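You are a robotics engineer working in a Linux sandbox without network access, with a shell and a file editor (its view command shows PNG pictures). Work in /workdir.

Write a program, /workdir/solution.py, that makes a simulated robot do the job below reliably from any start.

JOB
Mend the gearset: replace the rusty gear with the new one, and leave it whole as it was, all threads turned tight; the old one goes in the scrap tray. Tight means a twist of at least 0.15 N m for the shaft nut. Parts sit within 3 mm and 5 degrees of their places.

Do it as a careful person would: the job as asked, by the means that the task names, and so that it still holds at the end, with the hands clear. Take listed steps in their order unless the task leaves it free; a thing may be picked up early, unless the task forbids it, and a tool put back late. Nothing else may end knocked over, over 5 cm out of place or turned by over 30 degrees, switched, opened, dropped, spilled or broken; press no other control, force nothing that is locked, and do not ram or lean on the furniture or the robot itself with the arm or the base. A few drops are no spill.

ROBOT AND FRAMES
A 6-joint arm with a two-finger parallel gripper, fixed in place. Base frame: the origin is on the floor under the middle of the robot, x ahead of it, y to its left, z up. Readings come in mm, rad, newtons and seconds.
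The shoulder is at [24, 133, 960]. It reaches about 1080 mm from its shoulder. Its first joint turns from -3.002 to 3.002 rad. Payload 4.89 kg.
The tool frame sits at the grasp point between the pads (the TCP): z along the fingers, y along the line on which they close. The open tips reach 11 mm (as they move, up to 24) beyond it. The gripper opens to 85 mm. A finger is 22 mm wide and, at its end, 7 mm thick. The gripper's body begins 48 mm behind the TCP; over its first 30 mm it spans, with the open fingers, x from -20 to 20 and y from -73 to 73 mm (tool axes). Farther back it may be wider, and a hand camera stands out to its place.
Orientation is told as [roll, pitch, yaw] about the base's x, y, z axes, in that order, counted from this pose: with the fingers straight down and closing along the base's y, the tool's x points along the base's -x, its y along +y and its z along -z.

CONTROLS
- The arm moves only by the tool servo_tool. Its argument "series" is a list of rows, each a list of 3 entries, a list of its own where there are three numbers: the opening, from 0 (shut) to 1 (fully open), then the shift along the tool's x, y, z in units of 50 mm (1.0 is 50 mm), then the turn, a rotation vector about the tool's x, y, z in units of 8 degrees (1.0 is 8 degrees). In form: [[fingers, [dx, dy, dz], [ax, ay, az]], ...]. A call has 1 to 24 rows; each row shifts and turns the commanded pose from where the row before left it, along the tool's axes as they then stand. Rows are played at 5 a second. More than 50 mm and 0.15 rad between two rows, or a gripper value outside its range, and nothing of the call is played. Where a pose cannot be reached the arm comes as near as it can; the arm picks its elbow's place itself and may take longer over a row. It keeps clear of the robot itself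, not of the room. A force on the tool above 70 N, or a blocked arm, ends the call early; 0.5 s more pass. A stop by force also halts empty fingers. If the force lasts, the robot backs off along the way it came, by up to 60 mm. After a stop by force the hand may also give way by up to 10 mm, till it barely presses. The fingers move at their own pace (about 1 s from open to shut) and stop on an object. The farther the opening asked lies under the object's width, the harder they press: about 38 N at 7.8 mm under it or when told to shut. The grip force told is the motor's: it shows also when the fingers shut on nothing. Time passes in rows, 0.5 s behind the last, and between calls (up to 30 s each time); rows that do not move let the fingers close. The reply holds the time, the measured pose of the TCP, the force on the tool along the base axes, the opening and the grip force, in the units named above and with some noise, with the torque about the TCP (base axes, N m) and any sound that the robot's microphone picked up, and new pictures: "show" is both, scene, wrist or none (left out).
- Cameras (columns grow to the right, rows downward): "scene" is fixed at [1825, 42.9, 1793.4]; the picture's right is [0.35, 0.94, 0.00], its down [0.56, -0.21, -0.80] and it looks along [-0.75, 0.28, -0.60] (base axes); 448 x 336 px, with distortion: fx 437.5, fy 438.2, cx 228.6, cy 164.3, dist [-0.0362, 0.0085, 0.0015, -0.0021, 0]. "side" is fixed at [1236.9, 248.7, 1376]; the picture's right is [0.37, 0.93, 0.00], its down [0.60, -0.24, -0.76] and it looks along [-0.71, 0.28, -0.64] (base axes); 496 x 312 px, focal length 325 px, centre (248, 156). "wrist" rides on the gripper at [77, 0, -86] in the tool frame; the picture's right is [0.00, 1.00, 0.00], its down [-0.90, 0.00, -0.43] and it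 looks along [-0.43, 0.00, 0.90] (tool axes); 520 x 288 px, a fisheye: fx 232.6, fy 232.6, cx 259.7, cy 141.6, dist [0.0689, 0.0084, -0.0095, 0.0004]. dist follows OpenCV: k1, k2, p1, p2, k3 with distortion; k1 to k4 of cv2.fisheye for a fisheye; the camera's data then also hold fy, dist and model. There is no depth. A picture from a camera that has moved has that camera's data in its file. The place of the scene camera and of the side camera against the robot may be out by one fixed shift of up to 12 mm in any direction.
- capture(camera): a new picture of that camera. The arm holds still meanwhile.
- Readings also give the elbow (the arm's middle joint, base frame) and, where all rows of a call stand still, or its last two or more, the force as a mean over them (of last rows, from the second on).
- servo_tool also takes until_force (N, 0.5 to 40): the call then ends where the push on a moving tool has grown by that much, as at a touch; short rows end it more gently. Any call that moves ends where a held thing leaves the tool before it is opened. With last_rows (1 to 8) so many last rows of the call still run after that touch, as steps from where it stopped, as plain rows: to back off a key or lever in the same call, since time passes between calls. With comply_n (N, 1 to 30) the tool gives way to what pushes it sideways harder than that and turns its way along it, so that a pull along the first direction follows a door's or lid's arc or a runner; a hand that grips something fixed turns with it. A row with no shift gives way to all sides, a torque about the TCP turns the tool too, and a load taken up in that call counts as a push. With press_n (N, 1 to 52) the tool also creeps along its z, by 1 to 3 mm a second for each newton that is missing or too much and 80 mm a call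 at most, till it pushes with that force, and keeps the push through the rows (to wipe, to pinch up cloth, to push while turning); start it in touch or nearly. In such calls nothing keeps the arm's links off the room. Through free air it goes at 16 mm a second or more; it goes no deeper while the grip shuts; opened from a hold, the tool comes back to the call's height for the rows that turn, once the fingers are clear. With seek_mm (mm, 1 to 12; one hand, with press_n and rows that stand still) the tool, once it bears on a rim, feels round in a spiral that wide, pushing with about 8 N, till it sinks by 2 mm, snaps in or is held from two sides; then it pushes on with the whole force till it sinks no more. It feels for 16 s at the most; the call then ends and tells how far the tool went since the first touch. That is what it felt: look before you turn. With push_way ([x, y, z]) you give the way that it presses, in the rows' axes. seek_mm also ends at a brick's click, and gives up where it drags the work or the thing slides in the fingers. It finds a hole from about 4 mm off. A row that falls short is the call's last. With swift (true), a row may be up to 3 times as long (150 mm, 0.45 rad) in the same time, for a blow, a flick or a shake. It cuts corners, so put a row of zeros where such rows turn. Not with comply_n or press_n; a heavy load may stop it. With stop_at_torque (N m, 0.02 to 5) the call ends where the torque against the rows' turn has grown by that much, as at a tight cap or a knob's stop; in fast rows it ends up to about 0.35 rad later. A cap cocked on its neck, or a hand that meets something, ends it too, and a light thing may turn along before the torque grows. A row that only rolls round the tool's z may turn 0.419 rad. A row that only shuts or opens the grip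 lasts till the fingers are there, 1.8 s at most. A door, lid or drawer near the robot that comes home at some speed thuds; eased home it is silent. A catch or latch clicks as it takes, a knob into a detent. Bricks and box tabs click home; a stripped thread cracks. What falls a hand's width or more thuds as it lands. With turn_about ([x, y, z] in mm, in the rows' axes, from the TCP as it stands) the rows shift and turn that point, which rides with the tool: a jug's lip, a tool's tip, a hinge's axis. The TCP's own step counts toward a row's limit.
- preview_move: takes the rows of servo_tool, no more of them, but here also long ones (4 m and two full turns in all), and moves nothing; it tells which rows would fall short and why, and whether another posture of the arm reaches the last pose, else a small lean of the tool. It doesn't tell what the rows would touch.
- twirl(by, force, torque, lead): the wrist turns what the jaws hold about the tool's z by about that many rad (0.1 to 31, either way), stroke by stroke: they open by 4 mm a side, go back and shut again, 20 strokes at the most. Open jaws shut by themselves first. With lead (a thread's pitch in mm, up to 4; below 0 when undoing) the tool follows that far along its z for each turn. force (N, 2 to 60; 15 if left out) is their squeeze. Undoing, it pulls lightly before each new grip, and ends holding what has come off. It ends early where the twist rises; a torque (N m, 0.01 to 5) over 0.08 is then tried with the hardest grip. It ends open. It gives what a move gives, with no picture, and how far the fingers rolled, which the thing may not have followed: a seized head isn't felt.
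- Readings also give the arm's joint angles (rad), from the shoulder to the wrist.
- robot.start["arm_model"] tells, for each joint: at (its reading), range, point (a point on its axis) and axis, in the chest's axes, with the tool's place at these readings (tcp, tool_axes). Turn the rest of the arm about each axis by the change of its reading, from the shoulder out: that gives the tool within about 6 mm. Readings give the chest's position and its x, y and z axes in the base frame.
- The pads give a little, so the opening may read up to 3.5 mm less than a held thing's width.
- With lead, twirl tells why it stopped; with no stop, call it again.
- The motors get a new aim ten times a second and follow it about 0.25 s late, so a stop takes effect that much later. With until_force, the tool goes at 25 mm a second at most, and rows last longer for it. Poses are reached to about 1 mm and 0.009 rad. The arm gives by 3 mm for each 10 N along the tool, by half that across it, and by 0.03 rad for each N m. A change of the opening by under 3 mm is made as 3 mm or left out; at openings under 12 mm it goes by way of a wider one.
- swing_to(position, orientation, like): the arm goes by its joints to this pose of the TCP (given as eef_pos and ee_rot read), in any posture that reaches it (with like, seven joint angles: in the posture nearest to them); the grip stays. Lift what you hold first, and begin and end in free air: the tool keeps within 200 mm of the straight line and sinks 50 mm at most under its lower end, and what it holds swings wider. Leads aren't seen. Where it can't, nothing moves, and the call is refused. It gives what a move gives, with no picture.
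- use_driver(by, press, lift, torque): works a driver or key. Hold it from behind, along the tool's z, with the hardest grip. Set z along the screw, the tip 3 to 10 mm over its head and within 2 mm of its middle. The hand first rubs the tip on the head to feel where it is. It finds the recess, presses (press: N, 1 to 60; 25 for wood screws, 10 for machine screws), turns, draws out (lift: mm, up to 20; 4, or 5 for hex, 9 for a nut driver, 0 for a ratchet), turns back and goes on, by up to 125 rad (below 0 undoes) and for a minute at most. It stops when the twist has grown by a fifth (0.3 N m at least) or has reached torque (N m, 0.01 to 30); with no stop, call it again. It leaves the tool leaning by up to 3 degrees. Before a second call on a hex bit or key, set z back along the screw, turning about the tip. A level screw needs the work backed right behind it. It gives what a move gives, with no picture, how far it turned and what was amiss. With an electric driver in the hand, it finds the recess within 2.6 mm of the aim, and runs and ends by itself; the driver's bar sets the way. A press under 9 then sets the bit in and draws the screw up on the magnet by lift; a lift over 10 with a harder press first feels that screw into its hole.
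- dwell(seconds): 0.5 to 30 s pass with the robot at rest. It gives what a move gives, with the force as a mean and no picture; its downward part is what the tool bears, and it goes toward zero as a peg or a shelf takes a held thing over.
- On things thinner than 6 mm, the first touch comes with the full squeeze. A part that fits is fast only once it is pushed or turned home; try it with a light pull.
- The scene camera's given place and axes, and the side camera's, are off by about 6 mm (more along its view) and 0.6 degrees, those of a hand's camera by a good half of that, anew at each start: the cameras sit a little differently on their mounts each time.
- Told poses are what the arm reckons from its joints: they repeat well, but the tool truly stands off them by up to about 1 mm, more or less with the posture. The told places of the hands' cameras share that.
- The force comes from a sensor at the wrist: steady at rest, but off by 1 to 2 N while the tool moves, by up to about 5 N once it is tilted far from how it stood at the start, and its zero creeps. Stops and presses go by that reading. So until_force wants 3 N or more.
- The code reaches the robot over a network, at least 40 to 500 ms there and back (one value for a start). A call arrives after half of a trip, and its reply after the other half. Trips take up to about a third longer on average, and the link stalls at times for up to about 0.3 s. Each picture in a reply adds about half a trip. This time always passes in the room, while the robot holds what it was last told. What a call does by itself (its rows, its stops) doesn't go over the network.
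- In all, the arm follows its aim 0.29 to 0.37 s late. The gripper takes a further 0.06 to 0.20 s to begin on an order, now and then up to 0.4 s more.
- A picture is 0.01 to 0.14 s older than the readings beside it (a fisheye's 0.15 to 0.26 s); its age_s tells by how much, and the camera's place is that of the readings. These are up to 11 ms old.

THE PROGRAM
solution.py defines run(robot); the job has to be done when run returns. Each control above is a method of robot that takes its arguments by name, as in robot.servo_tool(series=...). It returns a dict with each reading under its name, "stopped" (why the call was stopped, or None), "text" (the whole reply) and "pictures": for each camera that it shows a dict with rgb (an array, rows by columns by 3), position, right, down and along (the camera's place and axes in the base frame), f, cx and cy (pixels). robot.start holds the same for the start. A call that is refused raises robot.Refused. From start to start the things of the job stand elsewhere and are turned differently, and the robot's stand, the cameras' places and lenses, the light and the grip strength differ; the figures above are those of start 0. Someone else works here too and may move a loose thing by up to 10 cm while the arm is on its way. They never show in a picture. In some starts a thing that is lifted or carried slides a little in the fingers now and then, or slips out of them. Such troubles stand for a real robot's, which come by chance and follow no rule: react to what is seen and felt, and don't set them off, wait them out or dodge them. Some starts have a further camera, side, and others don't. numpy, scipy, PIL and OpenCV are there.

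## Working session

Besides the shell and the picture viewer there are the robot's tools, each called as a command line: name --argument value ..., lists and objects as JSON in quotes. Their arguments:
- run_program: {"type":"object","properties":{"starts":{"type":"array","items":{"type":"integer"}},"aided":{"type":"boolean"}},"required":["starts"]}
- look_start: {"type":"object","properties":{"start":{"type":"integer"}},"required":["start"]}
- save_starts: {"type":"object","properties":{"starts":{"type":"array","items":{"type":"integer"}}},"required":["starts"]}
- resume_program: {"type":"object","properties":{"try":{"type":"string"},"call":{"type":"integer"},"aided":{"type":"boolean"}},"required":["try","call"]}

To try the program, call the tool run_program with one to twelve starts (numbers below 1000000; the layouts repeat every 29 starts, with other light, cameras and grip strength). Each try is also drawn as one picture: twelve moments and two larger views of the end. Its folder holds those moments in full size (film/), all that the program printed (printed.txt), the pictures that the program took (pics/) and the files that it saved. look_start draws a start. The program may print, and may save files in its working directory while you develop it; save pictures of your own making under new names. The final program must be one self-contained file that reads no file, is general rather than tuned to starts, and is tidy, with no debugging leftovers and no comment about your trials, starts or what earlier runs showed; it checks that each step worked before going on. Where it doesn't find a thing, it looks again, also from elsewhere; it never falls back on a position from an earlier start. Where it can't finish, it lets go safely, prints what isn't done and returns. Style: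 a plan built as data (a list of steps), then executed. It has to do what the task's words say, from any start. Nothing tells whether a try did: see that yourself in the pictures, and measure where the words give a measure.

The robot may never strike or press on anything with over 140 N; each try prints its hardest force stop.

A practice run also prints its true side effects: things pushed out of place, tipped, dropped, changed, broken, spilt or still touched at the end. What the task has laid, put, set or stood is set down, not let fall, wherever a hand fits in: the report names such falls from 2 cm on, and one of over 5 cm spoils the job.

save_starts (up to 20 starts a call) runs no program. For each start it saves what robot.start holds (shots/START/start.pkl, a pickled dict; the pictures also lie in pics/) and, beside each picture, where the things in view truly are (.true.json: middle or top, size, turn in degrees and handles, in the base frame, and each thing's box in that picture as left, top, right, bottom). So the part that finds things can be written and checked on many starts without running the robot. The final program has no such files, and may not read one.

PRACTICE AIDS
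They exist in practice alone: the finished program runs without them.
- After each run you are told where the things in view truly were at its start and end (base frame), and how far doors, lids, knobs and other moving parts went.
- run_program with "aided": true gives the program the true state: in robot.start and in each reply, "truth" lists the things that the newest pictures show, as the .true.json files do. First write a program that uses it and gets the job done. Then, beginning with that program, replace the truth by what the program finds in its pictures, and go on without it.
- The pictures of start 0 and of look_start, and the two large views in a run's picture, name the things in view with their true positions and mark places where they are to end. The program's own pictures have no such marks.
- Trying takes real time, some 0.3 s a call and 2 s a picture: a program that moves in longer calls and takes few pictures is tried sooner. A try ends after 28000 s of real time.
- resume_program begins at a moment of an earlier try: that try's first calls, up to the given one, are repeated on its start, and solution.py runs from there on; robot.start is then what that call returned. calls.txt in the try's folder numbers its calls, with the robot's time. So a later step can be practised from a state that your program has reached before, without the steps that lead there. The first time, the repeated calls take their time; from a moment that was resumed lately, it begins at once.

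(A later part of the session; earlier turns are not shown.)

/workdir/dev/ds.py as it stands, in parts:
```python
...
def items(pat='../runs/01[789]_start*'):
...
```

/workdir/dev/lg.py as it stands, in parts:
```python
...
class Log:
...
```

```bash
cd /workdir/dev && cat p2c_bench.py p2b_parts.py
```

```text
# ---------------------------------------------------------------------------------------------
# The bench
# ---------------------------------------------------------------------------------------------

def hand_points(opening):
    """Points on the skin of the hand, its camera and the wrist, in the tool's frame."""
    half, tip = opening / 2, tip_reach(opening)
    layers = [(0, 11, half + 7), (12, 11, half + 10), (28, 11, half + 17), (42, 14, min(74, half + 34)),
              (58, 20, 74), (85, 20, 74), (100, 40, 45), (135, 42, 42), (170, 45, 45), (210, 50, 50),
              (260, 60, 60), (320, 60, 60)]
    points = [(x * wide, side * y, tip - up) for up, wide, span in layers for x in (-1, 0, 1) for side in (-1, 1)
              for y in ((half, span) if up < 50 else np.linspace(0, span, 4))]
    points += [(x, y, z) for x in (50, 78, 105) for y in (-26, 0, 26) for z in (-66, -115)]
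    return np.array(points, float)


def corners(half_x, half_y, top):
    return np.array(list(product((-half_x, half_x), (-half_y, half_y), (0.0, top))), float)


class Bench:
    """What stands on the bench, as a map of heights."""

    CELL = 2.0
    HALF = (520.0, 320.0)
    LEVELS = np.array([0, 3.5, 13, 21, 30, 41, 53, 69, 81, 90, 103, 135, 170, 215, 250, 285])

    def __init__(self, parts):
        self.parts = parts
        self.tray = None
        self.points = grid((0, 0, 0), self.HALF, self.CELL)
        self.x, self.y = self.points[..., 0], self.points[..., 1]
        self.plate = self.oblong(*PLATE[:2])
        self.busy = np.ones(self.x.shape, bool)
        self.beyond = np.zeros(self.x.shape, bool)
        self.tall = np.zeros(self.x.shape)

    def oblong(self, half_x, half_y):
        return (abs(self.x) <= half_x) & (abs(self.y) <= half_y)

    def disc(self, place, radius):
        return (self.x - place[0]) ** 2 + (self.y - place[1]) ** 2 <= radius ** 2

    def hull(self, points):
        mask = np.zeros(self.x.shape, np.uint8)
        cells = np.rint((points[:, :2] + self.HALF) / self.CELL).astype(np.int32)
        return cv2.fillConvexPoly(mask, cv2.convexHull(cells), 1) > 0

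    def cells(self, places):
        """Rows and columns of the cells under some places."""
        index = np.rint((np.asarray(places)[..., :2] + self.HALF) / self.CELL).astype(int)
        return np.clip(index[..., 1], 0, self.x.shape[0] - 1), np.clip(index[..., 0], 0, self.x.shape[1] - 1)

    def room(self, blocked):
        return np.minimum(cv2.distanceTransform((~blocked).astype(np.uint8), cv2.DIST_L2, 5), 500) * self.CELL

    def widened(self, heights, by):
        size = 2 * int(np.ceil(by / self.CELL)) + 1
        return cv2.dilate(heights, cv2.getStructuringElement(cv2.MORPH_ELLIPSE, (size, size)))

    def update(self, view):
        top = TopView(view, self.points)
        shown = ndimage.binary_erosion(top.seen, iterations=2) & self.disc(view.place, view.place[2])
        shown &= ~self.behind_gearset(view)
        self.busy[shown] = top.busy()[shown] > 0.5

    def behind_gearset(self, view):
        """The cells that the gearset covers in this view."""
        rays = np.vstack([corners(58, 33, 69), corners(46, 21, STACK_TOP)]) - view.place
        return self.hull(view.place + rays * (view.place[2] / -rays[:, 2:]))

    def things(self):
        """The cells that loose things, the bench's edges and the unseen take up."""
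        busy = ndimage.binary_opening(self.busy & (self.room(self.plate) > 7), border_value=1)
        bare, _ = ndimage.label(~ndimage.binary_closing(busy, iterations=2, border_value=1))
        return self.beyond | (bare != 1 + np.bincount(bare.ravel(), minlength=2)[1:].argmax())

    def note_bounds(self, views):
        """Find the bench's edges and the leaflet. What is unseen behind the gearset counts as tall."""
        broad, _ = ndimage.label(self.room(~self.things()) > 30)
        rim = np.unique(np.r_[broad[0], broad[-1]])
        self.beyond = self.room(np.isin(broad, rim[rim > 0])) < 32
        self.tall = np.where(self.beyond & (self.y > 0), LEAFLET_SLOPE * self.room(~self.beyond), 0.0)
        score, leaflet = find_leaflet(views)
        if score > 0.35:
            x, y, _ = np.moveaxis(leaflet.local(self.points), -1, 0)
            under = (abs(x) < LEAFLET[0] + 15) & (y > -4) & (y < LEAFLET[1] + 15)
            self.beyond |= under
            self.tall[under] = LEAFLET_SLOPE * (y[under] + 8)
        self.tall = np.minimum(self.tall, self.LEVELS[-1])

    def gearset(self):
        """The heights of the gearset as it stands now."""
        solids = [(self.oblong(half_x, half_y), top) for half_x, half_y, top in (PLATE, *HOUSING)]
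        solids += [(self.disc((x, 0), SHAFT_RADIUS), SHAFT_TOP) for x in (-SHAFT_OFFSET, SHAFT_OFFSET)]
        other_shaft = (-self.parts["rusty gear"].shaft * SHAFT_OFFSET, 0)
        solids += [(self.disc(other_shaft, radius), top) for radius, top in KEPT_ON]
        for part in self.parts.values():
            if part.state is State.MOUNTED:
                shape = part.shape
                area = self.oblong(shape.radius, 15) if shape is BRIDGE else self.disc(part.centre, shape.radius)
                solids.append((area, part.seat + shape.height))
        return np.max([area * top for area, top in solids], 0)

    def fixed(self):
        return np.maximum(self.gearset(), self.tall)

    def footprint(self, part):
        return self.hull(skin(part.shape, part.centre, part.axes))

    def clearance(self, spare=None):
        """A function that tells how much room to the sides some points have. spare: the cells of
        a thing that is not to count."""
        things = self.things()
        if spare is not None:
            known = [self.footprint(part) for part in self.parts.values() if part.state is State.FLAT]
            if self.tray is not None:
                outside, inside = (self.hull(self.tray.base(corners(TRAY[0] + by, TRAY[1] + by, 0))) for by in (1, -6))
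                known.append(outside & ~inside)
                things &= ~inside
            things &= self.room(spare) > 15
            for area in known:
                if (area & spare).sum() < area.sum() / 2:
                    things |= area
        heights = np.maximum(self.fixed(), things * LOOSE_TOP)
        rooms = np.array([self.room(heights > level) for level in self.LEVELS])

        def room_of(points):
            level = np.searchsorted(self.LEVELS, points[:, 2] - 0.5) - 1
            return 0.0 if level.min() < 0 else min(40.0, rooms[(level, *self.cells(points))].min())

        return room_of

    def free_spots(self, shape, shoulder):
        """Places to lay a part down, with room for the fingers and in easy reach, the best first."""
        room = self.room(self.things() | self.plate)
        if shape is BRIDGE:
            room = ndimage.minimum_filter1d(room, int(2 * SHAFT_OFFSET / self.CELL), axis=1)
        cramped = np.maximum(shape.width / 2 + 36 - room, 0)
        exposed = np.maximum(85 - self.room(self.beyond), 0)
        far = np.hypot(self.x - shoulder[0], self.y - shoulder[1])
        strained = abs(far - np.clip(far, *EASY_REACH))
        cost = np.hypot(self.x, 2 * np.maximum(self.y + 115, 0)) + 40 * cramped + 8 * (exposed + strained)
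        cost[(room < shape.width / 2 + 14) | (self.y > 80)] = np.inf
        while np.isfinite(cost.min()):
            best = self.points[np.unravel_index(cost.argmin(), cost.shape)]
            yield best
            cost[self.disc(best, 25)] = np.inf

    def in_tray(self, place):
        return self.tray is not None and (abs(self.tray.local(place))[:2] < np.array(TRAY[:2]) - 12).all()

    def ground(self, place):
        return TRAY_FLOOR if self.in_tray(place) else 0.0

    def likely_places(self, views, part, centre, reach):
        """Places within reach of a centre that show the part's colour in all views, the likeliest
        first. The known places of other things of that colour are left out."""
        shape = part.shape
        others = [skin(other.shape, other.centre, other.axes) for other in self.parts.values()
                  if other is not part and other.centre is not None and other.shape.colour == shape.colour]
        if shape.colour == "blue":
            others.append(corners(*PLATE))
        if shape.colour == "red" and self.tray is not None:
            others.append(self.tray.base(corners(TRAY[0] + 8, TRAY[1] + 8, TRAY[2])))
        if shape.colour == "steel":
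            others += [corners(*HOUSING[0]), corners(45, 20, STACK_TOP)]
        views = [view.without(others) for view in views]
        ceiling = self.widened(self.gearset(), shape.radius) + shape.radius + 6
        sought = self.disc(centre, reach) & ~self.beyond
        best, level = np.zeros(self.x.shape), np.zeros(self.x.shape)
        for z in np.arange(shape.height / 2, STACK_TOP + 15, 8.0):
            allowed = sought & (z < ceiling)
            if not allowed.any():
                break
            window = ndimage.find_objects(self.widened(allowed.astype(np.uint8), 30))[0]
            score = allowed[window] * self.colour_score(views, shape, window, z)
            level[window][score > best[window]] = z
            best[window] = np.maximum(best[window], score)
        best[best < self.widened(best, 12)] = 0.0
        while best.max() > 0.12:
            cell = np.unravel_index(best.argmax(), best.shape)
            yield self.points[cell] + level[cell] * UP
            best[self.disc(self.points[cell], shape.radius + 8)] = 0.0

    def colour_score(self, views, shape, window, z):
        """How much a patch of the part's size and colour stands out at one height."""
        away = np.linalg.norm(grid((0, 0, 0), (shape.radius + 30,) * 2, self.CELL), axis=-1)
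        discs = [np.float32(ramp(shape.radius + more - away, -3, 3)) for more in ((9, 26) if shape.colour == "steel" else (2, 16))]
        total, weight = 0.0, 0.5
        for view in views:
            top = TopView(view, self.points[window] + z * UP)
            seen = top.seen & ~self.beyond[window]
            match = colour_match(top.tones, shape.colour) * (top.busy(0.6) if shape.colour == "steel" else 1.0)
            layers = np.dstack([seen * match, seen]).astype(np.float32)
            near, far = (cv2.filter2D(layers, -1, disc / disc.sum()) for disc in discs)
            contrast = near[..., 0] / (near[..., 1] + 0.2) - far[..., 0] / (far[..., 1] + 0.2)
            total = total + near[..., 1] * np.sqrt(np.maximum(contrast, 0.0))
            weight = weight + near[..., 1]
        return total / weight


# ---------------------------------------------------------------------------------------------
# Finding parts
# ---------------------------------------------------------------------------------------------

def colour_match(values, colour):
    """How well tones, taken against the bench's, match a part's colour: 0 to 1."""
    light, red, blue = np.moveaxis(values, -1, 0)
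    vivid, hue = np.hypot(red, blue), np.degrees(np.arctan2(-blue, red))
    if colour == "black":
        return np.maximum(ramp(-light, 0.15, 0.35) * ramp(blue, 0.04, 0.12), ramp(-light, 0.8, 1.1)) * ramp(vivid, 0.4, 0.28)
    if colour == "steel":
        return ramp(light, -1.3, -0.9) * ramp(vivid, 0.35, 0.25)
    middle, within, faint, full = {"brass": (95, 28, 0.05, 0.25), "rust": (49, 10, 0.15, 0.45),
                                   "red": (15, 20, 0.08, 0.35), "blue": (-115, 20, 0.25, 0.55)}[colour]
    return ramp(vivid, faint, full) * ramp(abs(hue - middle), within + 10, within)


def circle(radius, count=24, x=0.0):
    angles = 2 * np.pi * np.arange(count) / count
    return np.column_stack([x + radius * np.cos(angles), radius * np.sin(angles), np.zeros(count)])


def outlines(shape):
    """The part as upright columns: outline, and lower and upper height from its middle."""
    low, high = -shape.height / 2, shape.height / 2
    if shape is NUT:
        corners = circle(shape.width / 2, 6) @ rot_z(QUARTER)
        hexagon = np.concatenate([np.linspace(a, b, 3, endpoint=False)
                                  for a, b in zip(corners, np.roll(corners, -1, 0))])
        return [(circle(shape.radius), low, low + NUT_FLANGE), (hexagon, low + NUT_FLANGE, high)]
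    if shape is BRIDGE:
        angles = np.radians(np.linspace(-133, 133, 13))
        eye = [(SHAFT_OFFSET + 15 * np.cos(a), 15 * np.sin(a), 0.0) for a in angles]
        half = np.array(eye + [(x, shape.width / 2, 0.0) for x in (9, 3, -3, -9)])
        return [(np.concatenate([half, -half]), low, high)]
    return [(circle(shape.radius + 0.2), low, high)]


def tilt_of(shape, bore):
    """How far a part with its bore in this direction is from lying the right way up."""
    tilt = angle_between(bore, UP)
    return tilt if shape is NUT else min(tilt, np.pi - tilt)


def skin(shape, centre, axes):
    """Points all over a part."""
    points = [scale * outline + z * UP for outline, *heights in outlines(shape)
              for z in heights for scale in (1.0, 0.4)]
    return centre + np.concatenate(points) @ axes.T


@lru_cache
def edge_model(shape):
    """Short pieces of a part's edges: middle, run, the normals of the two faces that meet there,
    the way out of the part's colour, and the size of the lesser face."""
    pieces = []

    def pieces_of(outline):
        for a, b in zip(outline, np.roll(outline, -1, 0)):
            yield (a + b) / 2, b - a, np.cross(b - a, UP) / np.linalg.norm(b - a)

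    for outline, low, high in outlines(shape):
        sides, thin = list(pieces_of(outline)), high - low < 3
        for (middle, run, wall), (_, _, next_wall) in zip(sides, sides[1:] + sides[:1]):
            top = 0.35 * UP + wall if thin else UP
            pieces.append((middle + high * UP, run, top, wall, UP + wall, high - low))
            if low == -shape.height / 2:
                pieces.append((middle + low * UP, run, -UP, wall, wall - UP, high - low))
            size = 10.0 if wall @ next_wall < 0.7 else 0.0
            for z in (0.75 * low + 0.25 * high, 0.25 * low + 0.75 * high):
                pieces.append((middle + run / 2 + z * UP, (high - low) / 2 * UP, wall, next_wall,
                               wall + next_wall, size))
    holes = (-SHAFT_OFFSET, SHAFT_OFFSET) if shape is BRIDGE else (0.0,)
    marks = [(circle(shape.bore + 0.15, 16, x), -1) for x in holes]
    if shape.band:
        inward = -1 if shape is BEARING else 1
        marks += [(circle(shape.band[0] + 0.1), inward), (circle(shape.band[1] + 0.1), -inward)]
    for outline, way in marks:
        for middle, run, wall in pieces_of(outline):
            pieces += [(middle + face * shape.height / 2, run, face, 0 * UP, way * wall, 0.0) for face in (UP, -UP)]
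    return [np.array(column, np.float32) for column in zip(*pieces)]


class Closeup:
    """A picture redrawn about one place as by a plain camera that looks straight at it. For each
    pixel and direction it holds how much that looks like an edge of the part."""

    CELL = 0.3
    WAYS = 16

    def __init__(self, view, place, shape):
        self.place = view.place
        self.distance = np.linalg.norm(place - view.place)
        ahead = (place - view.place) / self.distance
        right = np.cross(view.axes[:, 1], ahead)
        right /= np.linalg.norm(right)
        self.axes = np.column_stack([right, np.cross(ahead, right), ahead])
        plane = grid((0, 0, 0), (shape.radius + 26,) * 2, self.CELL)
        rgb, seen = view.sample(place + plane @ self.axes.T, cv2.INTER_CUBIC)
        values = (tones(np.maximum(rgb, 0)) - view.bench).astype(np.float32)
        layers = np.dstack([values, colour_match(values, shape.colour).astype(np.float32)])
        angles = 2 * np.pi * np.arange(self.WAYS) / self.WAYS
        by_colour = 0.15 if shape.colour == "steel" else 0.45
        self.sharp = np.zeros((self.WAYS, *seen.shape), np.float32)
        for width, share in ((0.4, 0.7), (1.3, 0.3)):
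            smooth = cv2.GaussianBlur(layers, (0, 0), width / self.CELL)
            down, across = np.multiply(np.gradient(smooth, axis=(0, 1)), 2.5 * np.hypot(width, 0.6) / self.CELL)
            whole = np.linalg.norm(np.hypot(down, across)[..., :3], axis=-1) + 1e-6
            for way, angle in enumerate(angles):
                step = np.float32(np.cos(angle)) * across + np.float32(np.sin(angle)) * down
                edge = whole / (whole + 0.15) * (np.linalg.norm(step[..., :3], axis=-1) / whole) ** 4
                self.sharp[way] += share * ((1 - by_colour) * edge - by_colour * np.clip(step[..., 3], -1.0, 0.5))
        self.sharp = np.where(seen, self.sharp - 0.15, 0.0).astype(np.float32)
        disc = cv2.getStructuringElement(cv2.MORPH_ELLIPSE, (9, 9))
        self.wide = np.array([cv2.GaussianBlur(cv2.dilate(layer, disc), (0, 0), 4.0) for layer in self.sharp])

    def support(self, shape, centres, axes, sharp):
        """For many poses of the part: how much of its edges the picture bears out, and how much
        of them should show, both in mm."""
        middles, runs, first, second, outs, sizes = edge_model(shape)
        turns = (self.axes.T @ axes).astype(np.float32)
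        shifts = ((centres - self.place) @ self.axes).astype(np.float32)
        eyes = -np.einsum("ni,nij->nj", shifts, turns)
        a, b = ((eyes @ face.T - (face * middles).sum(1)) / self.distance for face in (first, second))
        shows = np.where((a > 0) != (b > 0), 1.0, 0.7 * ramp(np.minimum(a, b) * sizes, 1.5, 3.0))
        x, y, z = np.moveaxis(turns @ middles.T + shifts[..., None], 1, 0)
        run_x, run_y = np.moveaxis(turns[:, :2] @ runs.T, 1, 0)
        out_x, out_y = np.moveaxis(turns[:, :2] @ outs.T, 1, 0)
        angle = np.arctan2(-run_x, run_y) + np.pi * (run_y * out_x < run_x * out_y)
        table = self.sharp if sharp else self.wide
        half = table.shape[1] // 2
        column, row = (np.clip(np.rint(half + v / z * (self.distance / self.CELL)), 0, 2 * half).astype(int)
                       for v in (x, y))
        lengths = shows * np.hypot(run_x, run_y)
        way = np.rint(angle * self.WAYS / (2 * np.pi)).astype(int) % self.WAYS
        return (lengths * table[way, row, column]).sum(1), lengths.sum(1)


Sighting = namedtuple("Sighting", "centre axes quality")


def refine(closeups, shape, centres, axes, shift, turn, rounds, sharp=True):
    """Improve each of several poses by random steps that shrink. shift and turn: the size of the
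    first steps along and about x, y and z. Gives the poses, the best first, and its quality."""
    chance, count, kin = np.random.default_rng(0), len(centres), max(12, 120 // len(centres))
    for scale in np.geomspace(1.0, 0.15, rounds):
        steps = chance.normal(size=(count, kin, 6)) * scale * np.r_[shift, turn]
        steps[:, 0] = 0.0
        turns = Rotation.from_rotvec(steps[..., 3:].reshape(-1, 3)).as_matrix()
        centres = (centres[:, None] + steps[..., :3]).reshape(-1, 3)
        axes = turns @ np.repeat(axes, kin, 0)
        scores, lengths = np.sum([c.support(shape, centres, axes, sharp) for c in closeups], 0)
        best = scores.reshape(count, kin).argmax(1) + kin * np.arange(count)
        best = best[np.argsort(-scores[best])]
        centres, axes = centres[best], axes[best]
    return centres, axes, scores[best[0]] / lengths[best[0]]


def fit_part(closeups, shape, place):
    """The pose near a place, in any posture, that the pictures bear out best."""
    spins = (0, 30, 60, 90, 120, 150) if shape is BRIDGE else (0,)
    postures = [(0, 0, spin / 2) for spin in range(0, 360, 30) if shape is BRIDGE or spin < (120 if shape is NUT else 30)]
    postures += [(way, 30, spin) for way in range(0, 360, 60) for spin in spins]
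    postures += [(way, tilt, spin) for way in range(0, 360, 30) for tilt, spin in ((60, 90), (90, 90))]
    if shape is NUT:
        postures += [(0, 180, 0), (0, 180, 30)] + [(way, 140, 0) for way in range(0, 360, 60)]
    axes = Rotation.from_euler("ZYZ", postures, degrees=True).as_matrix()
    places = place + 4.0 * np.array(list(product(range(-3, 4), range(-3, 4), (-4, -2, 0, 2, 4))))
    places = places[places[:, 2] > 1]
    centres = np.array([places[sum(c.support(shape, places, np.tile(turn, (len(places), 1, 1)), False)[0]
                                   for c in closeups).argmax()] for turn in axes])
    centres, axes, _ = refine(closeups, shape, centres, axes, (2, 2, 3), (0.12, 0.12, 0.2), 8, sharp=False)
    centres, axes, _ = refine(closeups, shape, centres[:20], axes[:20], (1.5, 1.5, 2), (0.15, 0.15, 0.25), 14)
    centres, axes, quality = refine(closeups, shape, centres[:4], axes[:4], (0.5, 0.5, 0.8), (0.06, 0.06, 0.1), 14)
    return Sighting(centres[0], axes[0], quality)


def fit_resting(closeups, shape, place, tilt=0.0):
    """The best pose of the part, with its bore so tilted, resting on the level of a place."""
    axes = Rotation.from_euler("ZYZ", [(way, tilt, 0.0) for way in np.radians(np.arange(0, 360, 22.5))]).as_matrix()
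    centre = place - skin(shape, 0.0, axes[0])[:, 2].min() * UP
    centres = np.tile(centre, (len(axes), 1))
    centres, axes, _ = refine(closeups, shape, centres, axes, (2.5, 2.5, 0), (0, 0, 0.2), 8)
    centres, axes, quality = refine(closeups, shape, centres[:3], axes[:3], (0.4, 0.4, 0), (0, 0, 0.05), 8)
    return Sighting(centres[0], axes[0], quality)


def confirmed(views, shape, seen):
    """Plain steel tells little, so a sighting of the new gear counts by the groove on its face."""
    if shape is not NEW_GEAR:
        return seen
    rings = np.array([circle(np.mean(shape.band) + by, 48) for by in (-2.8, -0.6, 0.0, 0.6, 2.8)])
    shares = []
    for view in views:
        face = np.copysign(shape.height / 2, (view.place - seen.centre) @ seen.axes[:, 2])
        rgb, shown = view.sample(seen.centre + (rings + face * UP) @ seen.axes.T)
        inner, *groove, outer = tones(rgb)[..., 0]
        shares.append(np.mean(shown.all(0) & (np.minimum(inner, outer) > np.min(groove, 0) + 0.05)))
    return seen._replace(quality=1.5 * ramp(max(shares), 0.25, 0.75) * seen.quality)


def identify(views, shape, place, level):
    """How the part lies, if it is near this place. level: the height of the ground there."""
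    free = fit_part([Closeup(view, place, shape) for view in views], shape, place)
    if free.centre[2] > level + shape.radius + 8:
        return confirmed(views, shape, free)
    closeups = [Closeup(view, free.centre, shape) for view in views]
    tilts = (0.0, QUARTER, np.pi) if shape is NUT else (0.0, QUARTER)
    resting = max((fit_resting(closeups, shape, at_height(free.centre, level), tilt) for tilt in tilts),
                  key=lambda seen: seen.quality)
    return confirmed(views, shape, resting if resting.quality > 0.8 * free.quality else free)


def tooth_angle(views, shape, centre):
    """The direction in which one tooth of a gear that lies flat points."""
    angles = np.linspace(0, 2 * np.pi, 360, endpoint=False)
    ring = centre + circle(shape.radius + 0.2, 360)[None] + shape.height / 2 * UP
    wave = 0.0
    for view in views:
        rgb, seen = view.sample(ring)
        light = tones(rgb)[0, :, 0]
        bright = 1 if shape.colour == "steel" else -1
        wave += bright * np.sum(seen[0] * (light - light.mean()) * np.exp(1j * shape.fold * angles))
    return np.angle(wave) / shape.fold
```

```bash
cd /workdir/dev && cat p2_see.py; cat ed.py; ls /workdir /workdir/tries 2>/dev/null | tail -30
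```

```text
# ---------------------------------------------------------------------------------------------
# Pictures
# ---------------------------------------------------------------------------------------------

class View:
    """A picture and its camera. mount corrects the camera's told place and axes."""

    def __init__(self, picture, frame, mount=np.zeros(6)):
        self.lens = picture
        self.rgb = np.asarray(picture["rgb"], np.float32)[..., :3]
        u, _, vt = np.linalg.svd(np.column_stack([picture[k] for k in ("right", "down", "along")]))
        self.told_axes = frame.axes.T @ u @ vt
        self.told_place = frame.local(picture["position"])
        self.usable = np.ones(self.rgb.shape[:2], np.uint8)
        self.bench = bench_tones(tones(self.rgb))
        self.remount(mount)

    def remount(self, mount):
        self.place = self.told_place + self.told_axes @ mount[:3]
        self.axes = self.told_axes @ Rotation.from_rotvec(mount[3:]).as_matrix()

    def project(self, points):
        x, y, z = np.moveaxis((np.asarray(points, float) - self.place) @ self.axes, -1, 0)
        lens = self.lens
        if lens.get("model") == "fisheye":
            r = np.hypot(x, y) + 1e-9
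            angle = np.arctan2(r, z)
            scale = angle * np.polyval([*lens["dist"][::-1], 1.0], angle ** 2) / r
            u, v, ahead = x * scale, y * scale, angle < 1.05
        else:
            u, v = x / np.maximum(z, 1.0), y / np.maximum(z, 1.0)
            r2 = u * u + v * v
            ahead = (z > 1.0) & (r2 < 1.5)
            if lens.get("dist") is not None:
                k1, k2, p1, p2, k3 = lens["dist"]
                scale = 1 + r2 * (k1 + r2 * (k2 + r2 * k3))
                u, v = (u * scale + 2 * p1 * u * v + p2 * (r2 + 2 * u * u),
                        v * scale + 2 * p2 * u * v + p1 * (r2 + 2 * v * v))
        pixels = np.stack([lens["cx"] + lens["f"] * u,
                           lens["cy"] + lens.get("fy", lens["f"]) * v], -1)
        return np.where(ahead[..., None], pixels, -1000.0)

    def sample(self, points, blend=cv2.INTER_LINEAR):
        """Colours at a 2-D array of points, and which of them the picture shows."""
        pixels = self.project(points).astype(np.float32)
        rgb = cv2.remap(self.rgb, pixels, None, blend, borderMode=cv2.BORDER_REPLICATE)
        return rgb, cv2.remap(self.usable, pixels, None, cv2.INTER_NEAREST) > 0

    def hide_hand(self, pose, opening):
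        """Mask the rows from the fingertips down."""
        tips = [(11.0, side * opening / 2, tip_reach(opening)) for side in (-1, 1)]
        self.usable[int(self.project(pose.carries(tips))[:, 1].min()) - 8:] = 0
        self.bench = bench_tones(tones(self.rgb)[self.usable > 0])

    def without(self, bodies):
        """This view with some convex bodies, each given by points on its skin, masked out."""
        view = copy(self)
        view.usable = self.usable.copy()
        for points in bodies:
            pixels = self.project(points)
            pixels = pixels[pixels[:, 0] > -1000].astype(np.int32)
            if len(pixels):
                hull = cv2.convexHull(pixels)
                cv2.fillConvexPoly(view.usable, hull, 0)
                cv2.polylines(view.usable, [hull], True, 0, 5)
        return view


def grid(centre, half, cell):
    """A level grid of points: rows run along y, columns along x."""
    x, y = np.meshgrid(*[cell * np.arange(-round(h / cell), round(h / cell) + 1) for h in half])
    return np.asarray(centre, float) + np.stack([x, y, np.zeros_like(x)], -1)


def box(half, yaw, cell, size):
    points = grid((0, 0, 0), (size, size), cell) @ rot_z(yaw)
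    inside = np.minimum(half[0] - abs(points[..., 0]), half[1] - abs(points[..., 1]))
    return np.clip(inside / cell + 0.5, 0, 1).astype(np.float32)


def ramp(value, low, high):
    return np.clip((value - low) / (high - low), 0.0, 1.0)


def tones(rgb):
    """Brightness, redness and blueness on a log scale, so that a colour cast only shifts them."""
    r, g, b = np.moveaxis(np.log(rgb + 8.0), -1, 0)
    return np.stack([(r + g + b) / 3, r - g, b - (r + g) / 2], -1)


def bench_tones(values):
    """The tones of the bare bench: the commonest among the brighter of those given."""
    values = values.reshape(-1, 3)[::5]
    values = values[values[:, 0] >= np.median(values[:, 0]) - 0.3]
    middle = np.median(values, 0)
    for width in (0.15, 0.06):
        alike = np.abs(values[:, 1:] - middle[1:]).max(1) < width
        if alike.any():
            middle = np.median(values[alike], 0)
    return middle


def best_match(evidence, kernels):
    """The best score of any kernel anywhere: score, row and column, index of the kernel."""
    scores = np.array([cv2.filter2D(evidence.astype(np.float32), -1, kernel,
                                    borderType=cv2.BORDER_CONSTANT) for kernel in kernels])
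    index, row, column = np.unravel_index(scores.argmax(), scores.shape)
    return float(scores.max()), (row, column), index


def find_plate(view, centre, half, cell, yaws):
    """Search for the base plate's blue margin: score, place, yaw."""
    points = grid(centre, (half, half), cell)
    rgb, seen = view.sample(points)
    blueness = tones(rgb)[..., 2] - view.bench[2]
    kernels = []
    for yaw in yaws:
        core, inner, plate, gap, around = (box(size, yaw, cell, 150) for size in (
            (66, 36), (76, 46), (98, 63), (104, 69), (122, 87)))
        margin, around = plate - inner, around - gap
        kernels.append(margin / margin.sum() - 1.5 * around / around.sum() - 0.3 * core / core.sum())
    score, where, index = best_match(ramp(blueness, 0.25, 0.6) * seen, kernels)
    return score, points[where], yaws[index]


def plate_outline(plate, view):
    """Points and outward normals on the plate's silhouette. plate: x, y, bench height, yaw."""
    axes = rot_z(plate[3])
    eye = (view.place - plate[:3]) @ axes
    points, normals = [], []
    for side in range(4):
        normal, along, _ = rot_z(side * QUARTER).T
        out, length = PLATE[side % 2], PLATE[1 - side % 2]
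        edge = normal * out + [0.0, 0.0, 0.0 if eye @ normal > out else PLATE[2]]
        points.append(edge + np.linspace(7 - length, length - 7, 40)[:, None] * along)
        normals.append(np.tile(normal, (40, 1)))
    return plate[:3] + np.concatenate(points) @ axes.T, np.concatenate(normals) @ axes.T


def plate_edges(plate, view, reach):
    """Pixels where blue gives way to bench near the outline, and which of them are sound."""
    points, normals = plate_outline(plate, view)
    steps = np.arange(-reach - 3, reach + 3.01, 0.25)
    rgb, seen = view.sample(points[:, None] + steps[:, None] * normals[:, None])
    if not seen.all(1).any():
        return view.project(points), np.zeros(len(points), bool)
    bench = np.median(rgb[seen.all(1), -1], 0) + 1.0
    blue = rgb[..., 2] / bench[2] - rgb[..., 0] / bench[0]
    steepest = 12 + ndimage.gaussian_filter1d(blue, 3, axis=1, order=1)[:, 12:-12].argmin(1)
    rows = np.arange(len(points))
    window = blue[rows[:, None], steepest[:, None] + np.arange(-12, 13)]
    inside, outside = window[:, :3].mean(1), window[:, -3:].mean(1)
    share = (window - outside[:, None]) / np.maximum(inside - outside, 1e-3)[:, None]
    offset = 0.25 * share.sum(1) - 3.125
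    sound = (seen.all(1) & (inside > max(0.15, 0.6 * np.median(inside))) & (abs(offset) < 1)
             & (abs(outside) < 0.2 * inside) & (rgb[rows, steepest + 12].sum(1) > 0.6 * bench.sum()))
    return view.project(points + (steps[steepest] + offset)[:, None] * normals), sound


def fit_plate(views, plate, height_doubt):
    """Fit the plate's pose and the wrist camera's true mount to the plate's edges in all views.
    Gives both, the edges' scatter in pixels and the share of the outline that was found."""
    prior = np.r_[plate, np.zeros(7)]
    doubt = np.array([50, 50, height_doubt, 1, 4, 4, 4, 0.01, 0.01, 0.01, 0.2])
    units = np.minimum(doubt, [1, 1, 1, 0.01] + [1] * 7)
    values = prior

    def misfit(step):
        trial, errors = values + step * units, []
        for view, (pixels, sound) in zip(views, edges):
            view.remount(trial[4:10])
            points, normals = plate_outline(trial[:4], view)
            start = view.project(points)
            along = view.project(points + np.cross(UP, normals)) - start
            gap = pixels - start
            across = (gap[:, 0] * along[:, 1] - gap[:, 1] * along[:, 0]) / (np.hypot(*along.T) + 1e-9)
            errors.append(across[sound] - trial[10])
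        return np.concatenate(errors + [0.5 * (trial - prior) / doubt])

    for reach in (16, 16, 10, 6, 3, 2):
        for view in views:
            view.remount(values[4:10])
        edges = [plate_edges(values[:4], view, reach) for view in views]
        step = optimize.least_squares(misfit, 0 * units, bounds=(-15, 15), loss="soft_l1", f_scale=0.3).x
        values = values + step * units
    scatter = 1.5 * np.median(abs(misfit(0 * units)))
    return values[:4], values[4:10], scatter, np.mean([sound for _, sound in edges])


class TopView:
    """A picture redrawn on a level grid of points, as seen from above."""

    def __init__(self, view, points):
        self.points = points
        rgb, self.seen = view.sample(points)
        self.tones = (tones(rgb) - view.bench).astype(np.float32)

    def busy(self, keenness=1.0):
        """How far from bare bench each point looks, 0 to 1."""
        light, red, blue = np.moveaxis(cv2.GaussianBlur(keenness * self.tones, (0, 0), 1.0), -1, 0)
        slope = np.sqrt(sum(ndimage.gaussian_gradient_magnitude(layer, 0.7) ** 2 for layer in (light, red, blue)))
        return np.maximum.reduce([ramp(slope, 0.01, 0.03), ramp(abs(blue), 0.05, 0.11),
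                                  ramp(abs(red), 0.05, 0.11), ramp(-light, 0.5, 0.8)])


def find_tray(view, centre, half):
    """Search for the scrap tray: score, place, yaw of its long side."""
    top = TopView(view, grid(at_height(centre, TRAY[2] / 2), half, 3.0))
    evidence = (2 * ramp(top.tones[..., 1], 0.25, 0.5) - 1) * top.seen
    yaws = np.radians(np.arange(-90, 90, 4))
    kernels = []
    for yaw in yaws:
        tray = box((TRAY[0] + 2, TRAY[1] + 2), yaw, 3.0, 110)
        around = box((TRAY[0] + 20, TRAY[1] + 20), yaw, 3.0, 110) - tray
        kernels.append((tray - around) / (tray + around).sum())
    score, where, index = best_match(evidence, kernels)
    return score, top.points[where], yaws[index]


def find_leaflet(views):
    """Search behind the gearset for the leaflet's lower edge: score, frame at the edge's middle."""
    points = grid((0, 190, 0), (560, 160), 2.5)
    off_plate = (abs(points[..., 0]) > PLATE[0] + 8) | (points[..., 1] > PLATE[1] + 8)
    tops = [TopView(view, points) for view in views]
    seen = [ndimage.binary_erosion(top.seen & (top.tones[..., 1] < 0.3), iterations=3) & off_plate for top in tops]
    evidence = sum((2 * top.busy() - 0.7) * shown for top, shown in zip(tops, seen)) / np.maximum(sum(seen), 1)
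    yaws = np.radians(np.arange(-24, 25, 1.0))
    kernels = []
    for yaw in yaws:
        x, y, _ = np.moveaxis(grid((0, 0, 0), (270, 140), 2.5) @ rot_z(yaw), -1, 0)
        edge = (abs(x) < LEAFLET[0]) & (y > -2) & (y < 8)
        ends = (abs(x) < LEAFLET[0] + 60) & (y > -2) & (y < 8) & ~edge
        ahead = (abs(x) < LEAFLET[0]) & (y > -24) & (y < -10)
        kernels.append(np.float32((edge * 1.0 - ends) / edge.sum() - 0.7 * ahead / ahead.sum()) / 2)
    score, where, index = best_match(evidence, kernels)
    return score, Frame(points[where], yaws[index])

def sub(f,old,new):
    s=open(f).read(); assert s.count(old)==1,(f,old,s.count(old)); open(f,'w').write(s.replace(old,new))
/workdir:
__pycache__
dev
dev_list.py
lib0.py
mont.py
pics
runs
shots
solution.py
start0
v
```

```bash
cd /workdir/dev && cat lg.py; ls /workdir/runs | tail -25; ls /workdir/runs/021_start128
```

```text
import pickle,sys,glob,numpy as np,cv2
from core import *
TRUE = {'first nut': 'shaft nut', 'second nut': 'shaft nut', 'first bearing': 'ball bearing', 'second bearing': 'ball bearing', 'synchro ring': 'brass synchro ring'}
np.set_printoptions(precision=1,suppress=True,linewidth=220)
def short(k,v):
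    if k=='seen': return '%s tilt%.0f q%.2f'%(v[0],np.degrees(np.arccos(np.clip(v[1][2,2],-1,1))),v[2])
    if k=='pose': return '%s yaw%.0f lean%s'%(v['place'],np.degrees(v['yaw']),np.degrees(v['lean']).round())
    if k=='axes': return 'bore%s'%(v[:,2].round(2)*10)
    return '%.2f'%v if isinstance(v,float) else str(v)[:90]
def fmt(e): return '%d t%.0f %s '%(e[1],e[4] or 0,e[2])+' '.join(k+'='+short(k,v) for k,v in e[3].items())
class Log:
    def __init__(s,run):
        s.dir=glob.glob(f'/workdir/runs/*{run}')[-1] if '/' not in run else run
        s.L=pickle.load(open(s.dir+'/log.pkl','rb'))
        s.calls={e[1]:e for e in s.L if e[0]=='call'}
        c=[e for e in s.L if e[0]=='note' and e[2]=='calib']
        s.F=Frame(*c[-1][3]['frame']) if c else Frame(); s.mount=c[-1][3]['mount'] if c else np.zeros(6); s.calib=c[-1][3] if c else None
        s.looks={e[1]:e[3] for e in s.L if e[0]=='note' and e[2]=='look'}
    def notes(s,tag): return [e for e in s.L if e[0]=='note' and e[2]==tag]
    def pic(s,n,cam='wrist'):
        p=dict(s.calls[n][4]['pictures'][cam]); p['rgb']=cv2.imdecode(p['rgb'],1); return p
    def pose(s,n):
        p=s.looks[n]['pose']; return Pose(p['place'],p['yaw'],p['lean'])
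    def view(s,n):
        v=View(s.pic(n),s.F,s.mount); l=s.looks[n]
        v.hide_hand(s.pose(n),l['opening']); return v
    def true(s,n,name):
        return [(s.F.local(t['centre']),wrap(np.radians(t['yaw'])-s.F.yaw),t['tilt']) for t in s.calls[n][4].get('truth',[]) if t['name']==TRUE.get(name,name)]
    def show(s,a,b,name=None):
        for e in s.L:
            if not a<=e[1]<=b: continue
            if e[0]=='note':
                if e[2]!='look': print('   #',fmt(e))
                continue
            _,n,f,k,r=e
            if f=='capture': print(n,'capture',[(p,round(np.degrees(y)),t) for p,y,t in s.true(n,name)] if name else ''); continue
            if f=='preview_move': print(n,'preview',r['text'][:100]); continue
            o={x:y for x,y in k.items() if x not in('series','show')}
            heard=[l for l in r['text'].split('\n') if l.startswith('heard')]
            print(n,f[:5],len(k.get('series',[])),o or '','t%.0f'%r['t'],s.F.local(r['eef_pos']),np.round(np.degrees(np.array(r['ee_rot'])-[0,0,s.F.yaw]),1),'F',np.array(r.get('mean force',r['force']))@s.F.axes,'op',r['opening'],r['grip_force'],(r['stopped'] or '')[:70],*heard,
               *([(p,round(np.degrees(y)),t) for p,y,t in s.true(n,name)] if name else []))
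    def montage(s,ns,out='../v/a.png',cols=4,scale=.9,crop=None):
        ims=[]
        for n in ns:
            im=s.pic(n)['rgb'][...,::-1]
            if crop: im=im[crop[1]:crop[3],crop[0]:crop[2]]
            im=cv2.resize(np.ascontiguousarray(im),None,fx=scale,fy=scale,interpolation=cv2.INTER_CUBIC); cv2.putText(im,str(n),(3,14),0,.5,(0,255,255)); ims.append(im)
        tile(ims,out,cols)
def tile(ims,out,cols):
    h=max(i.shape[0] for i in ims);w=max(i.shape[1] for i in ims)
    M=np.zeros((h*((len(ims)+cols-1)//cols),w*cols,3),np.uint8)
    for i,im in enumerate(ims): M[i//cols*h:i//cols*h+im.shape[0],i%cols*w:i%cols*w+im.shape[1]]=im
    cv2.imwrite(out,M)
if __name__=='__main__':
    g=Log(sys.argv[1])
    if len(sys.argv)==2:
        for e in g.L:
            if e[0]=='note' and e[2] not in('look','check','locate','search'): print(fmt(e))
    else: g.show(int(sys.argv[2]),int(sys.argv[3]),sys.argv[4] if len(sys.argv)>4 else None)
019_start109
019_start110
019_start111
020_start106
020_start110
020_start111
020_start112
020_start113
020_start114
020_start115
020_start116
020_start117
020_start118
020_start119
020_start120
021_start121
021_start122
021_start123
021_start124
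021_start125
021_start126
021_start127
021_start128
021_start129
021_start130
calls.txt
film
film.png
log.pkl
pics
printed.txt
solution.py
```

```bash
cd /workdir/dev && python3 - <<'P'
from lg import *
g=Log('021_start128')
for e in g.L:
    if e[0]=='call' and e[2] not in('capture','preview_move','start'):
        r=e[4]
        if r['stopped'] and ('left' in r['stopped'] or 'above 70' in r['stopped'] or 'force' in r['stopped'] and 'touch' not in r['stopped']) and 'until' not in r['stopped']:
            if 'grown' in r['stopped']: continue
            print(e[1], r['stopped'][:150], r['force'])
P
cat /workdir/runs/021_start128/printed.txt
```

```text
25 stopped in row 24: the force on the tool changed by as much as was asked; the commanded pose now lies on the row's line, as far along as the tool got [0.4, 0.3, 1.0]
77 stopped in row 9: the force on the tool changed by as much as was asked; the commanded pose now lies on the row's line, as far along as the tool got [0.0, 0.7, 0.4]
101 stopped in row 9: the force on the tool changed by as much as was asked; the commanded pose now lies on the row's line, as far along as the tool got [0.1, 0.1, 0.4]
171 stopped in row 11: the force on the tool changed by as much as was asked; the commanded pose now lies on the row's line, as far along as the tool got [-0.4, 0.1, -0.8]
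198 stopped in row 4: the force on the tool changed by as much as was asked; the commanded pose now lies on the row's line, as far along as the tool got [-1.2, 0.7, -0.4]
202 stopped in row 3: the force on the tool changed by as much as was asked; the commanded pose now lies on the row's line, as far along as the tool got [-1.1, 1.0, 0.9]
211 stopped in row 9: the force on the tool changed by as much as was asked; the commanded pose now lies on the row's line, as far along as the tool got [-0.4, -0.2, 0.2]
227 stopped in row 4: the force on the tool changed by as much as was asked; the commanded pose now lies on the row's line, as far along as the tool got [-1.1, -0.5, -0.7]
231 stopped in row 3: the force on the tool changed by as much as was asked; the commanded pose now lies on the row's line, as far along as the tool got [-1.4, 0.8, -1.3]
239 stopped in row 9: the force on the tool changed by as much as was asked; the commanded pose now lies on the row's line, as far along as the tool got [-0.1, 0.2, 0.1]
260 stopped in row 10: the force on the tool changed by as much as was asked; the commanded pose now lies on the row's line, as far along as the tool got [-0.1, 0.7, -0.6]
282 stopped in row 10: the force on the tool changed by as much as was asked; the commanded pose now lies on the row's line, as far along as the tool got [-0.9, 0.5, -2.6]
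339 stopped in row 10: the force on the tool changed by as much as was asked; the commanded pose now lies on the row's line, as far along as the tool got [-1.2, 0.6, -0.6]
430 stopped in row 11: the force on the tool changed by as much as was asked; the commanded pose now lies on the row's line, as far along as the tool got [-0.3, 0.1, -2.6]
457 stopped in row 10: the force on the tool changed by as much as was asked; the commanded pose now lies on the row's line, as far along as the tool got [-0.1, 0.1, -2.8]
487 stopped in row 11: the force on the tool changed by as much as was asked; the commanded pose now lies on the row's line, as far along as the tool got [0.0, -0.2, -0.6]
505 stopped in row 23: the force on the tool changed by as much as was asked; the commanded pose now lies on the row's line, as far along as the tool got [-0.6, 0.7, 0.2]
510 stopped in row 10: the force on the tool changed by as much as was asked; the commanded pose now lies on the row's line, as far along as the tool got [-0.6, 0.4, 0.1]
523 stopped in row 5: the held thing left the tool; the commanded pose is now the measured one [-0.5, 0.1, -0.9]
557 stopped in row 10: the force on the tool changed by as much as was asked; the commanded pose now lies on the row's line, as far along as the tool got [-0.9, 0.0, -2.6]
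590 stopped in row 11: the force on the tool changed by as much as was asked; the commanded pose now lies on the row's line, as far along as the tool got [0.0, -0.4, -0.4]
624 stopped in row 5: the force on the tool passed its limit at 145 N (the readings are from after the stop); the commanded pose is now the measured one [-0.1, 0.0, -1.2]
663 stopped in row 10: the force on the tool changed by as much as was asked; the commanded pose now lies on the row's line, as far along as the tool got [-0.2, 0.1, -0.4]
694 stopped in row 10: the force on the tool changed by as much as was asked; the commanded pose now lies on the row's line, as far along as the tool got [-0.3, 0.3, 0.1]
746 stopped in row 9: the force on the tool changed by as much as was asked; the commanded pose now lies on the row's line, as far along as the tool got [-0.5, -0.2, 0.0]
773 stopped in row 12: the force on the tool changed by as much as was asked; the commanded pose now lies on the row's line, as far along as the tool got [-0.4, -0.5, -2.4]
778 stopped in row 8: the force on the tool changed by as much as was asked; the commanded pose now lies on the row's line, as far along as the tool got [-0.2, 0.4, 0.2]
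781 stopped in row 3: the held thing left the tool; the commanded pose is now the measured one [-0.4, 2.0, 3.1]
784 stopped in row 10: the force on the tool changed by as much as was asked; the commanded pose now lies on the row's line, as far along as the tool got [-0.1, 0.0, 0.4]
797 stopped in row 5: the held thing left the tool; the commanded pose is now the measured one [-0.7, -0.1, -0.3]
833 stopped in row 10: the force on the tool changed by as much as was asked; the commanded pose now lies on the row's line, as far along as the tool got [-1.0, 0.5, 0.3]
860 stopped in row 12: the force on the tool changed by as much as was asked; the commanded pose now lies on the row's line, as far along as the tool got [-0.3, 0.2, 0.2]
865 stopped in row 8: the force on the tool changed by as much as was asked; the commanded pose now lies on the row's line, as far along as the tool got [-0.8, 0.1, 0.4]
868 stopped in row 3: the held thing left the tool; the commanded pose is now the measured one [-1.7, 2.6, 4.4]
871 stopped in row 10: the force on the tool changed by as much as was asked; the commanded pose now lies on the row's line, as far along as the tool got [-0.4, -0.2, 0.4]
894 stopped in row 11: the force on the tool changed by as much as was asked; the commanded pose now lies on the row's line, as far along as the tool got [-0.5, 0.0, 0.3]
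910 stopped in row 6: the force on the tool changed by as much as was asked; the commanded pose now lies on the row's line, as far along as the tool got [0.0, 0.3, 0.0]
918 stopped in row 11: the force on the tool changed by as much as was asked; the commanded pose now lies on the row's line, as far along as the tool got [0.0, 0.1, 1.0]
934 stopped in row 6: the force on the tool changed by as much as was asked; the commanded pose now lies on the row's line, as far along as the tool got [-0.1, -0.2, 0.2]
942 stopped in row 10: the force on the tool changed by as much as was asked; the commanded pose now lies on the row's line, as far along as the tool got [0.9, -0.2, 0.2]
951 stopped in row 10: the force on the tool changed by as much as was asked; the commanded pose now lies on the row's line, as far along as the tool got [0.1, -0.6, 0.6]
960 stopped in row 11: the force on the tool changed by as much as was asked; the commanded pose now lies on the row's line, as far along as the tool got [0.2, -0.1, 0.5]
Trouble: the large black gear left the fingers.
Trouble: the small black gear left the fingers.
Trouble: the first bearing left the fingers.
The gearset is mended.
```

```bash
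cd /workdir/dev && python3 lg.py 021_start128 610 640 | cut -c1-260; python3 - <<'P'
from lg import *
g=Log('021_start128')
for n in (622,623,624):
    e=g.calls[n]; print(n,e[2],{k:v for k,v in e[3].items() if k!='series'}); print(np.array([[r[0],*r[1],*r[2]] for r in e[3].get('series',[])]).round(3).tolist()[:8]); print(e[4]['text'])
P
```

```text
610 servo 5  t1406 [-237.7  -95.6  145.2] [ 0.   0.2 59.9] F [-0.3 -0.4 -0.9] op 85.1 0.1 
611 servo 18  t1410 [-194.6  -33.7   78.9] [  0.1  -0.2 -30. ] F [-0.2 -0.4 -0.3] op 85.1 0.0 
612 capture 
613 preview every row is in reach
614 servo 5  t1412 [-194.4  -33.7  146.1] [  0.1  -0.2 -30. ] F [-0.3 -0.3 -0.7] op 85.1 0.0 
615 servo 18  t1417 [-153.3 -218.2   78.7] [  0.    0.1 240.1] F [ 0.2 -0.3 -0.4] op 85.1 0.0 
616 capture 
   # 616 t1417 inspect name=small black gear place=[-268. -144.    8.] seen=[-268.6 -145.6    8. ] tilt0 q0.33
   # 616 t1417 located name=small black gear centre=[-268.6 -145.6    8. ] axes=bore[ 0.  0. 10.] state=FLAT quality=0.33
617 preview every row is in reach
   # 617 t1417 grasp name=small black gear pose=[-268.6 -145.6   24.7] yaw-3 lean[0. 0.] width=43.00
618 servo 5  t1421 [-154.1 -218.5  145.2] [  0.    0.1 240.1] F [-0.2 -0.2 -1.1] op 57.3 0.1 
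619 servo 18  t1425 [-268.6 -145.9  146.3] [ 0.1  0.  -3.3] F [-0.2 -0.5 -0.6] op 57.3 0.0 
620 servo 5 {'until_force': 5.0} t1430 [-269.1 -146.    49. ] [ 0.1  0.  -3.3] F [-0.8 -0.3 -0.3] op 57.3 0.1 
621 servo 6 {'until_force': 5.0} t1431 [-268.7 -145.5   25.4] [ 0.1  0.  -3.3] F [-0.2 -0.8 -0.7] op 57.3 0.1 
622 servo 3  t1433 [-268.7 -145.6   25.4] [ 0.1  0.  -3.3] F [-0.2 -0.6 -0.5] op 57.3 0.1 
623 servo 3  t1435 [-268.8 -145.6   24.6] [ 0.1  0.  -3.3] F [-0.2 -0.5 -0.1] op 42.9 32.4 
624 servo 5  t1436 [-268.3 -145.7   36.6] [ 0.3  0.  -3.3] F [-0.  -0.1 -1.2] op 48.3 0.0 stopped in row 5: the force on the tool passed its limit at 145 N (the
625 servo 4  t1438 [-268.7 -145.8   63. ] [ 0.4  0.  -3.1] F [-0.2  0.2 -0.9] op 33.9 0.0 
   # 625 t1438 trouble text=the small black gear left the fingers name=small black gear
626 servo 3  t1440 [-268.7 -145.7   63. ] [ 0.4  0.  -3.1] F [-0.3  0.  -1. ] op 53.1 0.1 
627 servo 8  t1442 [-269.3 -146.2  146.1] [ 0.5  0.  -3.1] F [ 0.1 -0.3 -1.2] op 53.1 0.1 
628 preview every row is in reach
629 servo 5  t1444 [-226.5 -145.1  208.5] [ 0.  -0.2 -0.1] F [-0.5 -0.1 -0.7] op 85.1 0.0 
630 servo 4  t1445 [-226.1 -145.6  207.8] [-0.2  0.   0.1] F [-0.2 -0.2 -0.6] op 85.1 0.0 
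631 capture 
632 preview every row is in reach
633 servo 15  t1449 [-25.4 -93.7 207. ] [  0.1   0.2 -90. ] F [ 0.1 -0.7 -0.4] op 85.1 0.2 
634 servo 4  t1451 [-25.2 -93.5 207.7] [ -0.2  -0.1 270. ] F [ 0.1 -0.3 -0.5] op 85.1 0.0 
635 capture 
636 preview every row is in reach
637 servo 22  t1456 [ -83.7 -312.2  209.1] [ 0.2  0.2 59.6] F [ 0.1 -0.3 -0.4] op 85.1 0.1 
638 servo 4  t1458 [ -83.2 -311.4  207.6] [-0.3 -0.1 60.2] F [-0.2 -0.3 -0.4] op 85.1 0.0 
639 capture 
   # 639 t1458 search name=small black gear centre=[-268.3 -145.5    8. ]
640 preview every row is in reach
622 servo_tool {'show': 'none'}
[[0.671, 0.0, 0.0, 0.0, 0.0, 0.0, 0.0], [0.671, 0.0, 0.0, 0.0, 0.0, 0.0, 0.0], [0.671, 0.0, 0.0, 0.0, 0.0, 0.0, 0.0]]
t: 1432.7
eef_pos: [444.5, -171.3, 744.9]
ee_rot: [0.002, 0.0, -1.627]
force: [-0.5, 0.2, -0.5]
mean force: [-0.62, 0.22, -0.49]
ft_torque: [-0.04, -0.08, 0.02]
opening: 57.3
grip_force: 0.1
joint angles: [-0.744, 0.387, 0.0, 2.395, 2.782, 1.569, 0.883]
elbow: [183.1, -103.1, 1354.0]
joints allow a turn about the tool's z of: [2.094, -3.84]
chest position: [0.2, 0.0, 960.1]
chest axes: [[1.0, 0.0, 0.0], [0.0, 1.0, 0.0], [0.0, 0.0, 1.0]]
623 servo_tool {'show': 'none'}
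[[0.4, 0.0, 0.0, 0.0, 0.0, 0.0, 0.0], [0.4, 0.0, 0.0, 0.0, 0.0, 0.0, 0.0], [0.4, 0.0, 0.0, 0.0, 0.0, 0.0, 0.0]]
t: 1434.6
eef_pos: [444.5, -171.2, 744.1]
ee_rot: [0.002, 0.0, -1.627]
force: [-0.6, 0.6, 0.3]
mean force: [-0.53, 0.16, -0.07]
ft_torque: [-0.09, -0.1, 0.02]
opening: 42.9
grip_force: 32.4
joint angles: [-0.744, 0.389, 0.0, 2.395, 2.786, 1.569, 0.883]
elbow: [182.9, -104.1, 1353.0]
joints allow a turn about the tool's z of: [2.094, -3.84]
chest position: [0.2, 0.0, 960.1]
chest axes: [[1.0, 0.0, 0.0], [0.0, 1.0, 0.0], [0.0, 0.0, 1.0]]
624 servo_tool {'show': 'none'}
[[0.4, 0.0, 0.0, -0.06, 0.0, 0.0, 0.0], [0.4, 0.0, 0.0, -0.06, 0.0, 0.0, 0.0], [0.4, 0.0, 0.0, -0.06, 0.0, 0.0, 0.0], [0.4, 0.0, 0.0, -0.29, 0.0, 0.0, 0.0], [0.4, 0.0, 0.0, -0.29, 0.0, 0.0, 0.0]]
t: 1436.1
eef_pos: [444.4, -171.7, 756.1]
ee_rot: [0.005, 0.0, -1.627]
force: [-0.1, 0.0, -1.2]
ft_torque: [-0.02, -0.01, 0.01]
opening: 48.3
grip_force: 0.0
joint angles: [-0.745, 0.351, 0.0, 2.393, 2.747, 1.567, 0.88]
elbow: [172.1, -94.0, 1358.9]
joints allow a turn about the tool's z of: [2.094, -3.84]
chest position: [0.4, -0.2, 960.1]
chest axes: [[1.0, 0.0, -0.0002], [0.0, 1.0, 0.0002], [0.0002, -0.0002, 1.0]]
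stops so far: 1, the hardest at 145 N
stopped in row 5: the force on the tool passed its limit at 145 N (the readings are from after the stop); the commanded pose is now the measured one
```

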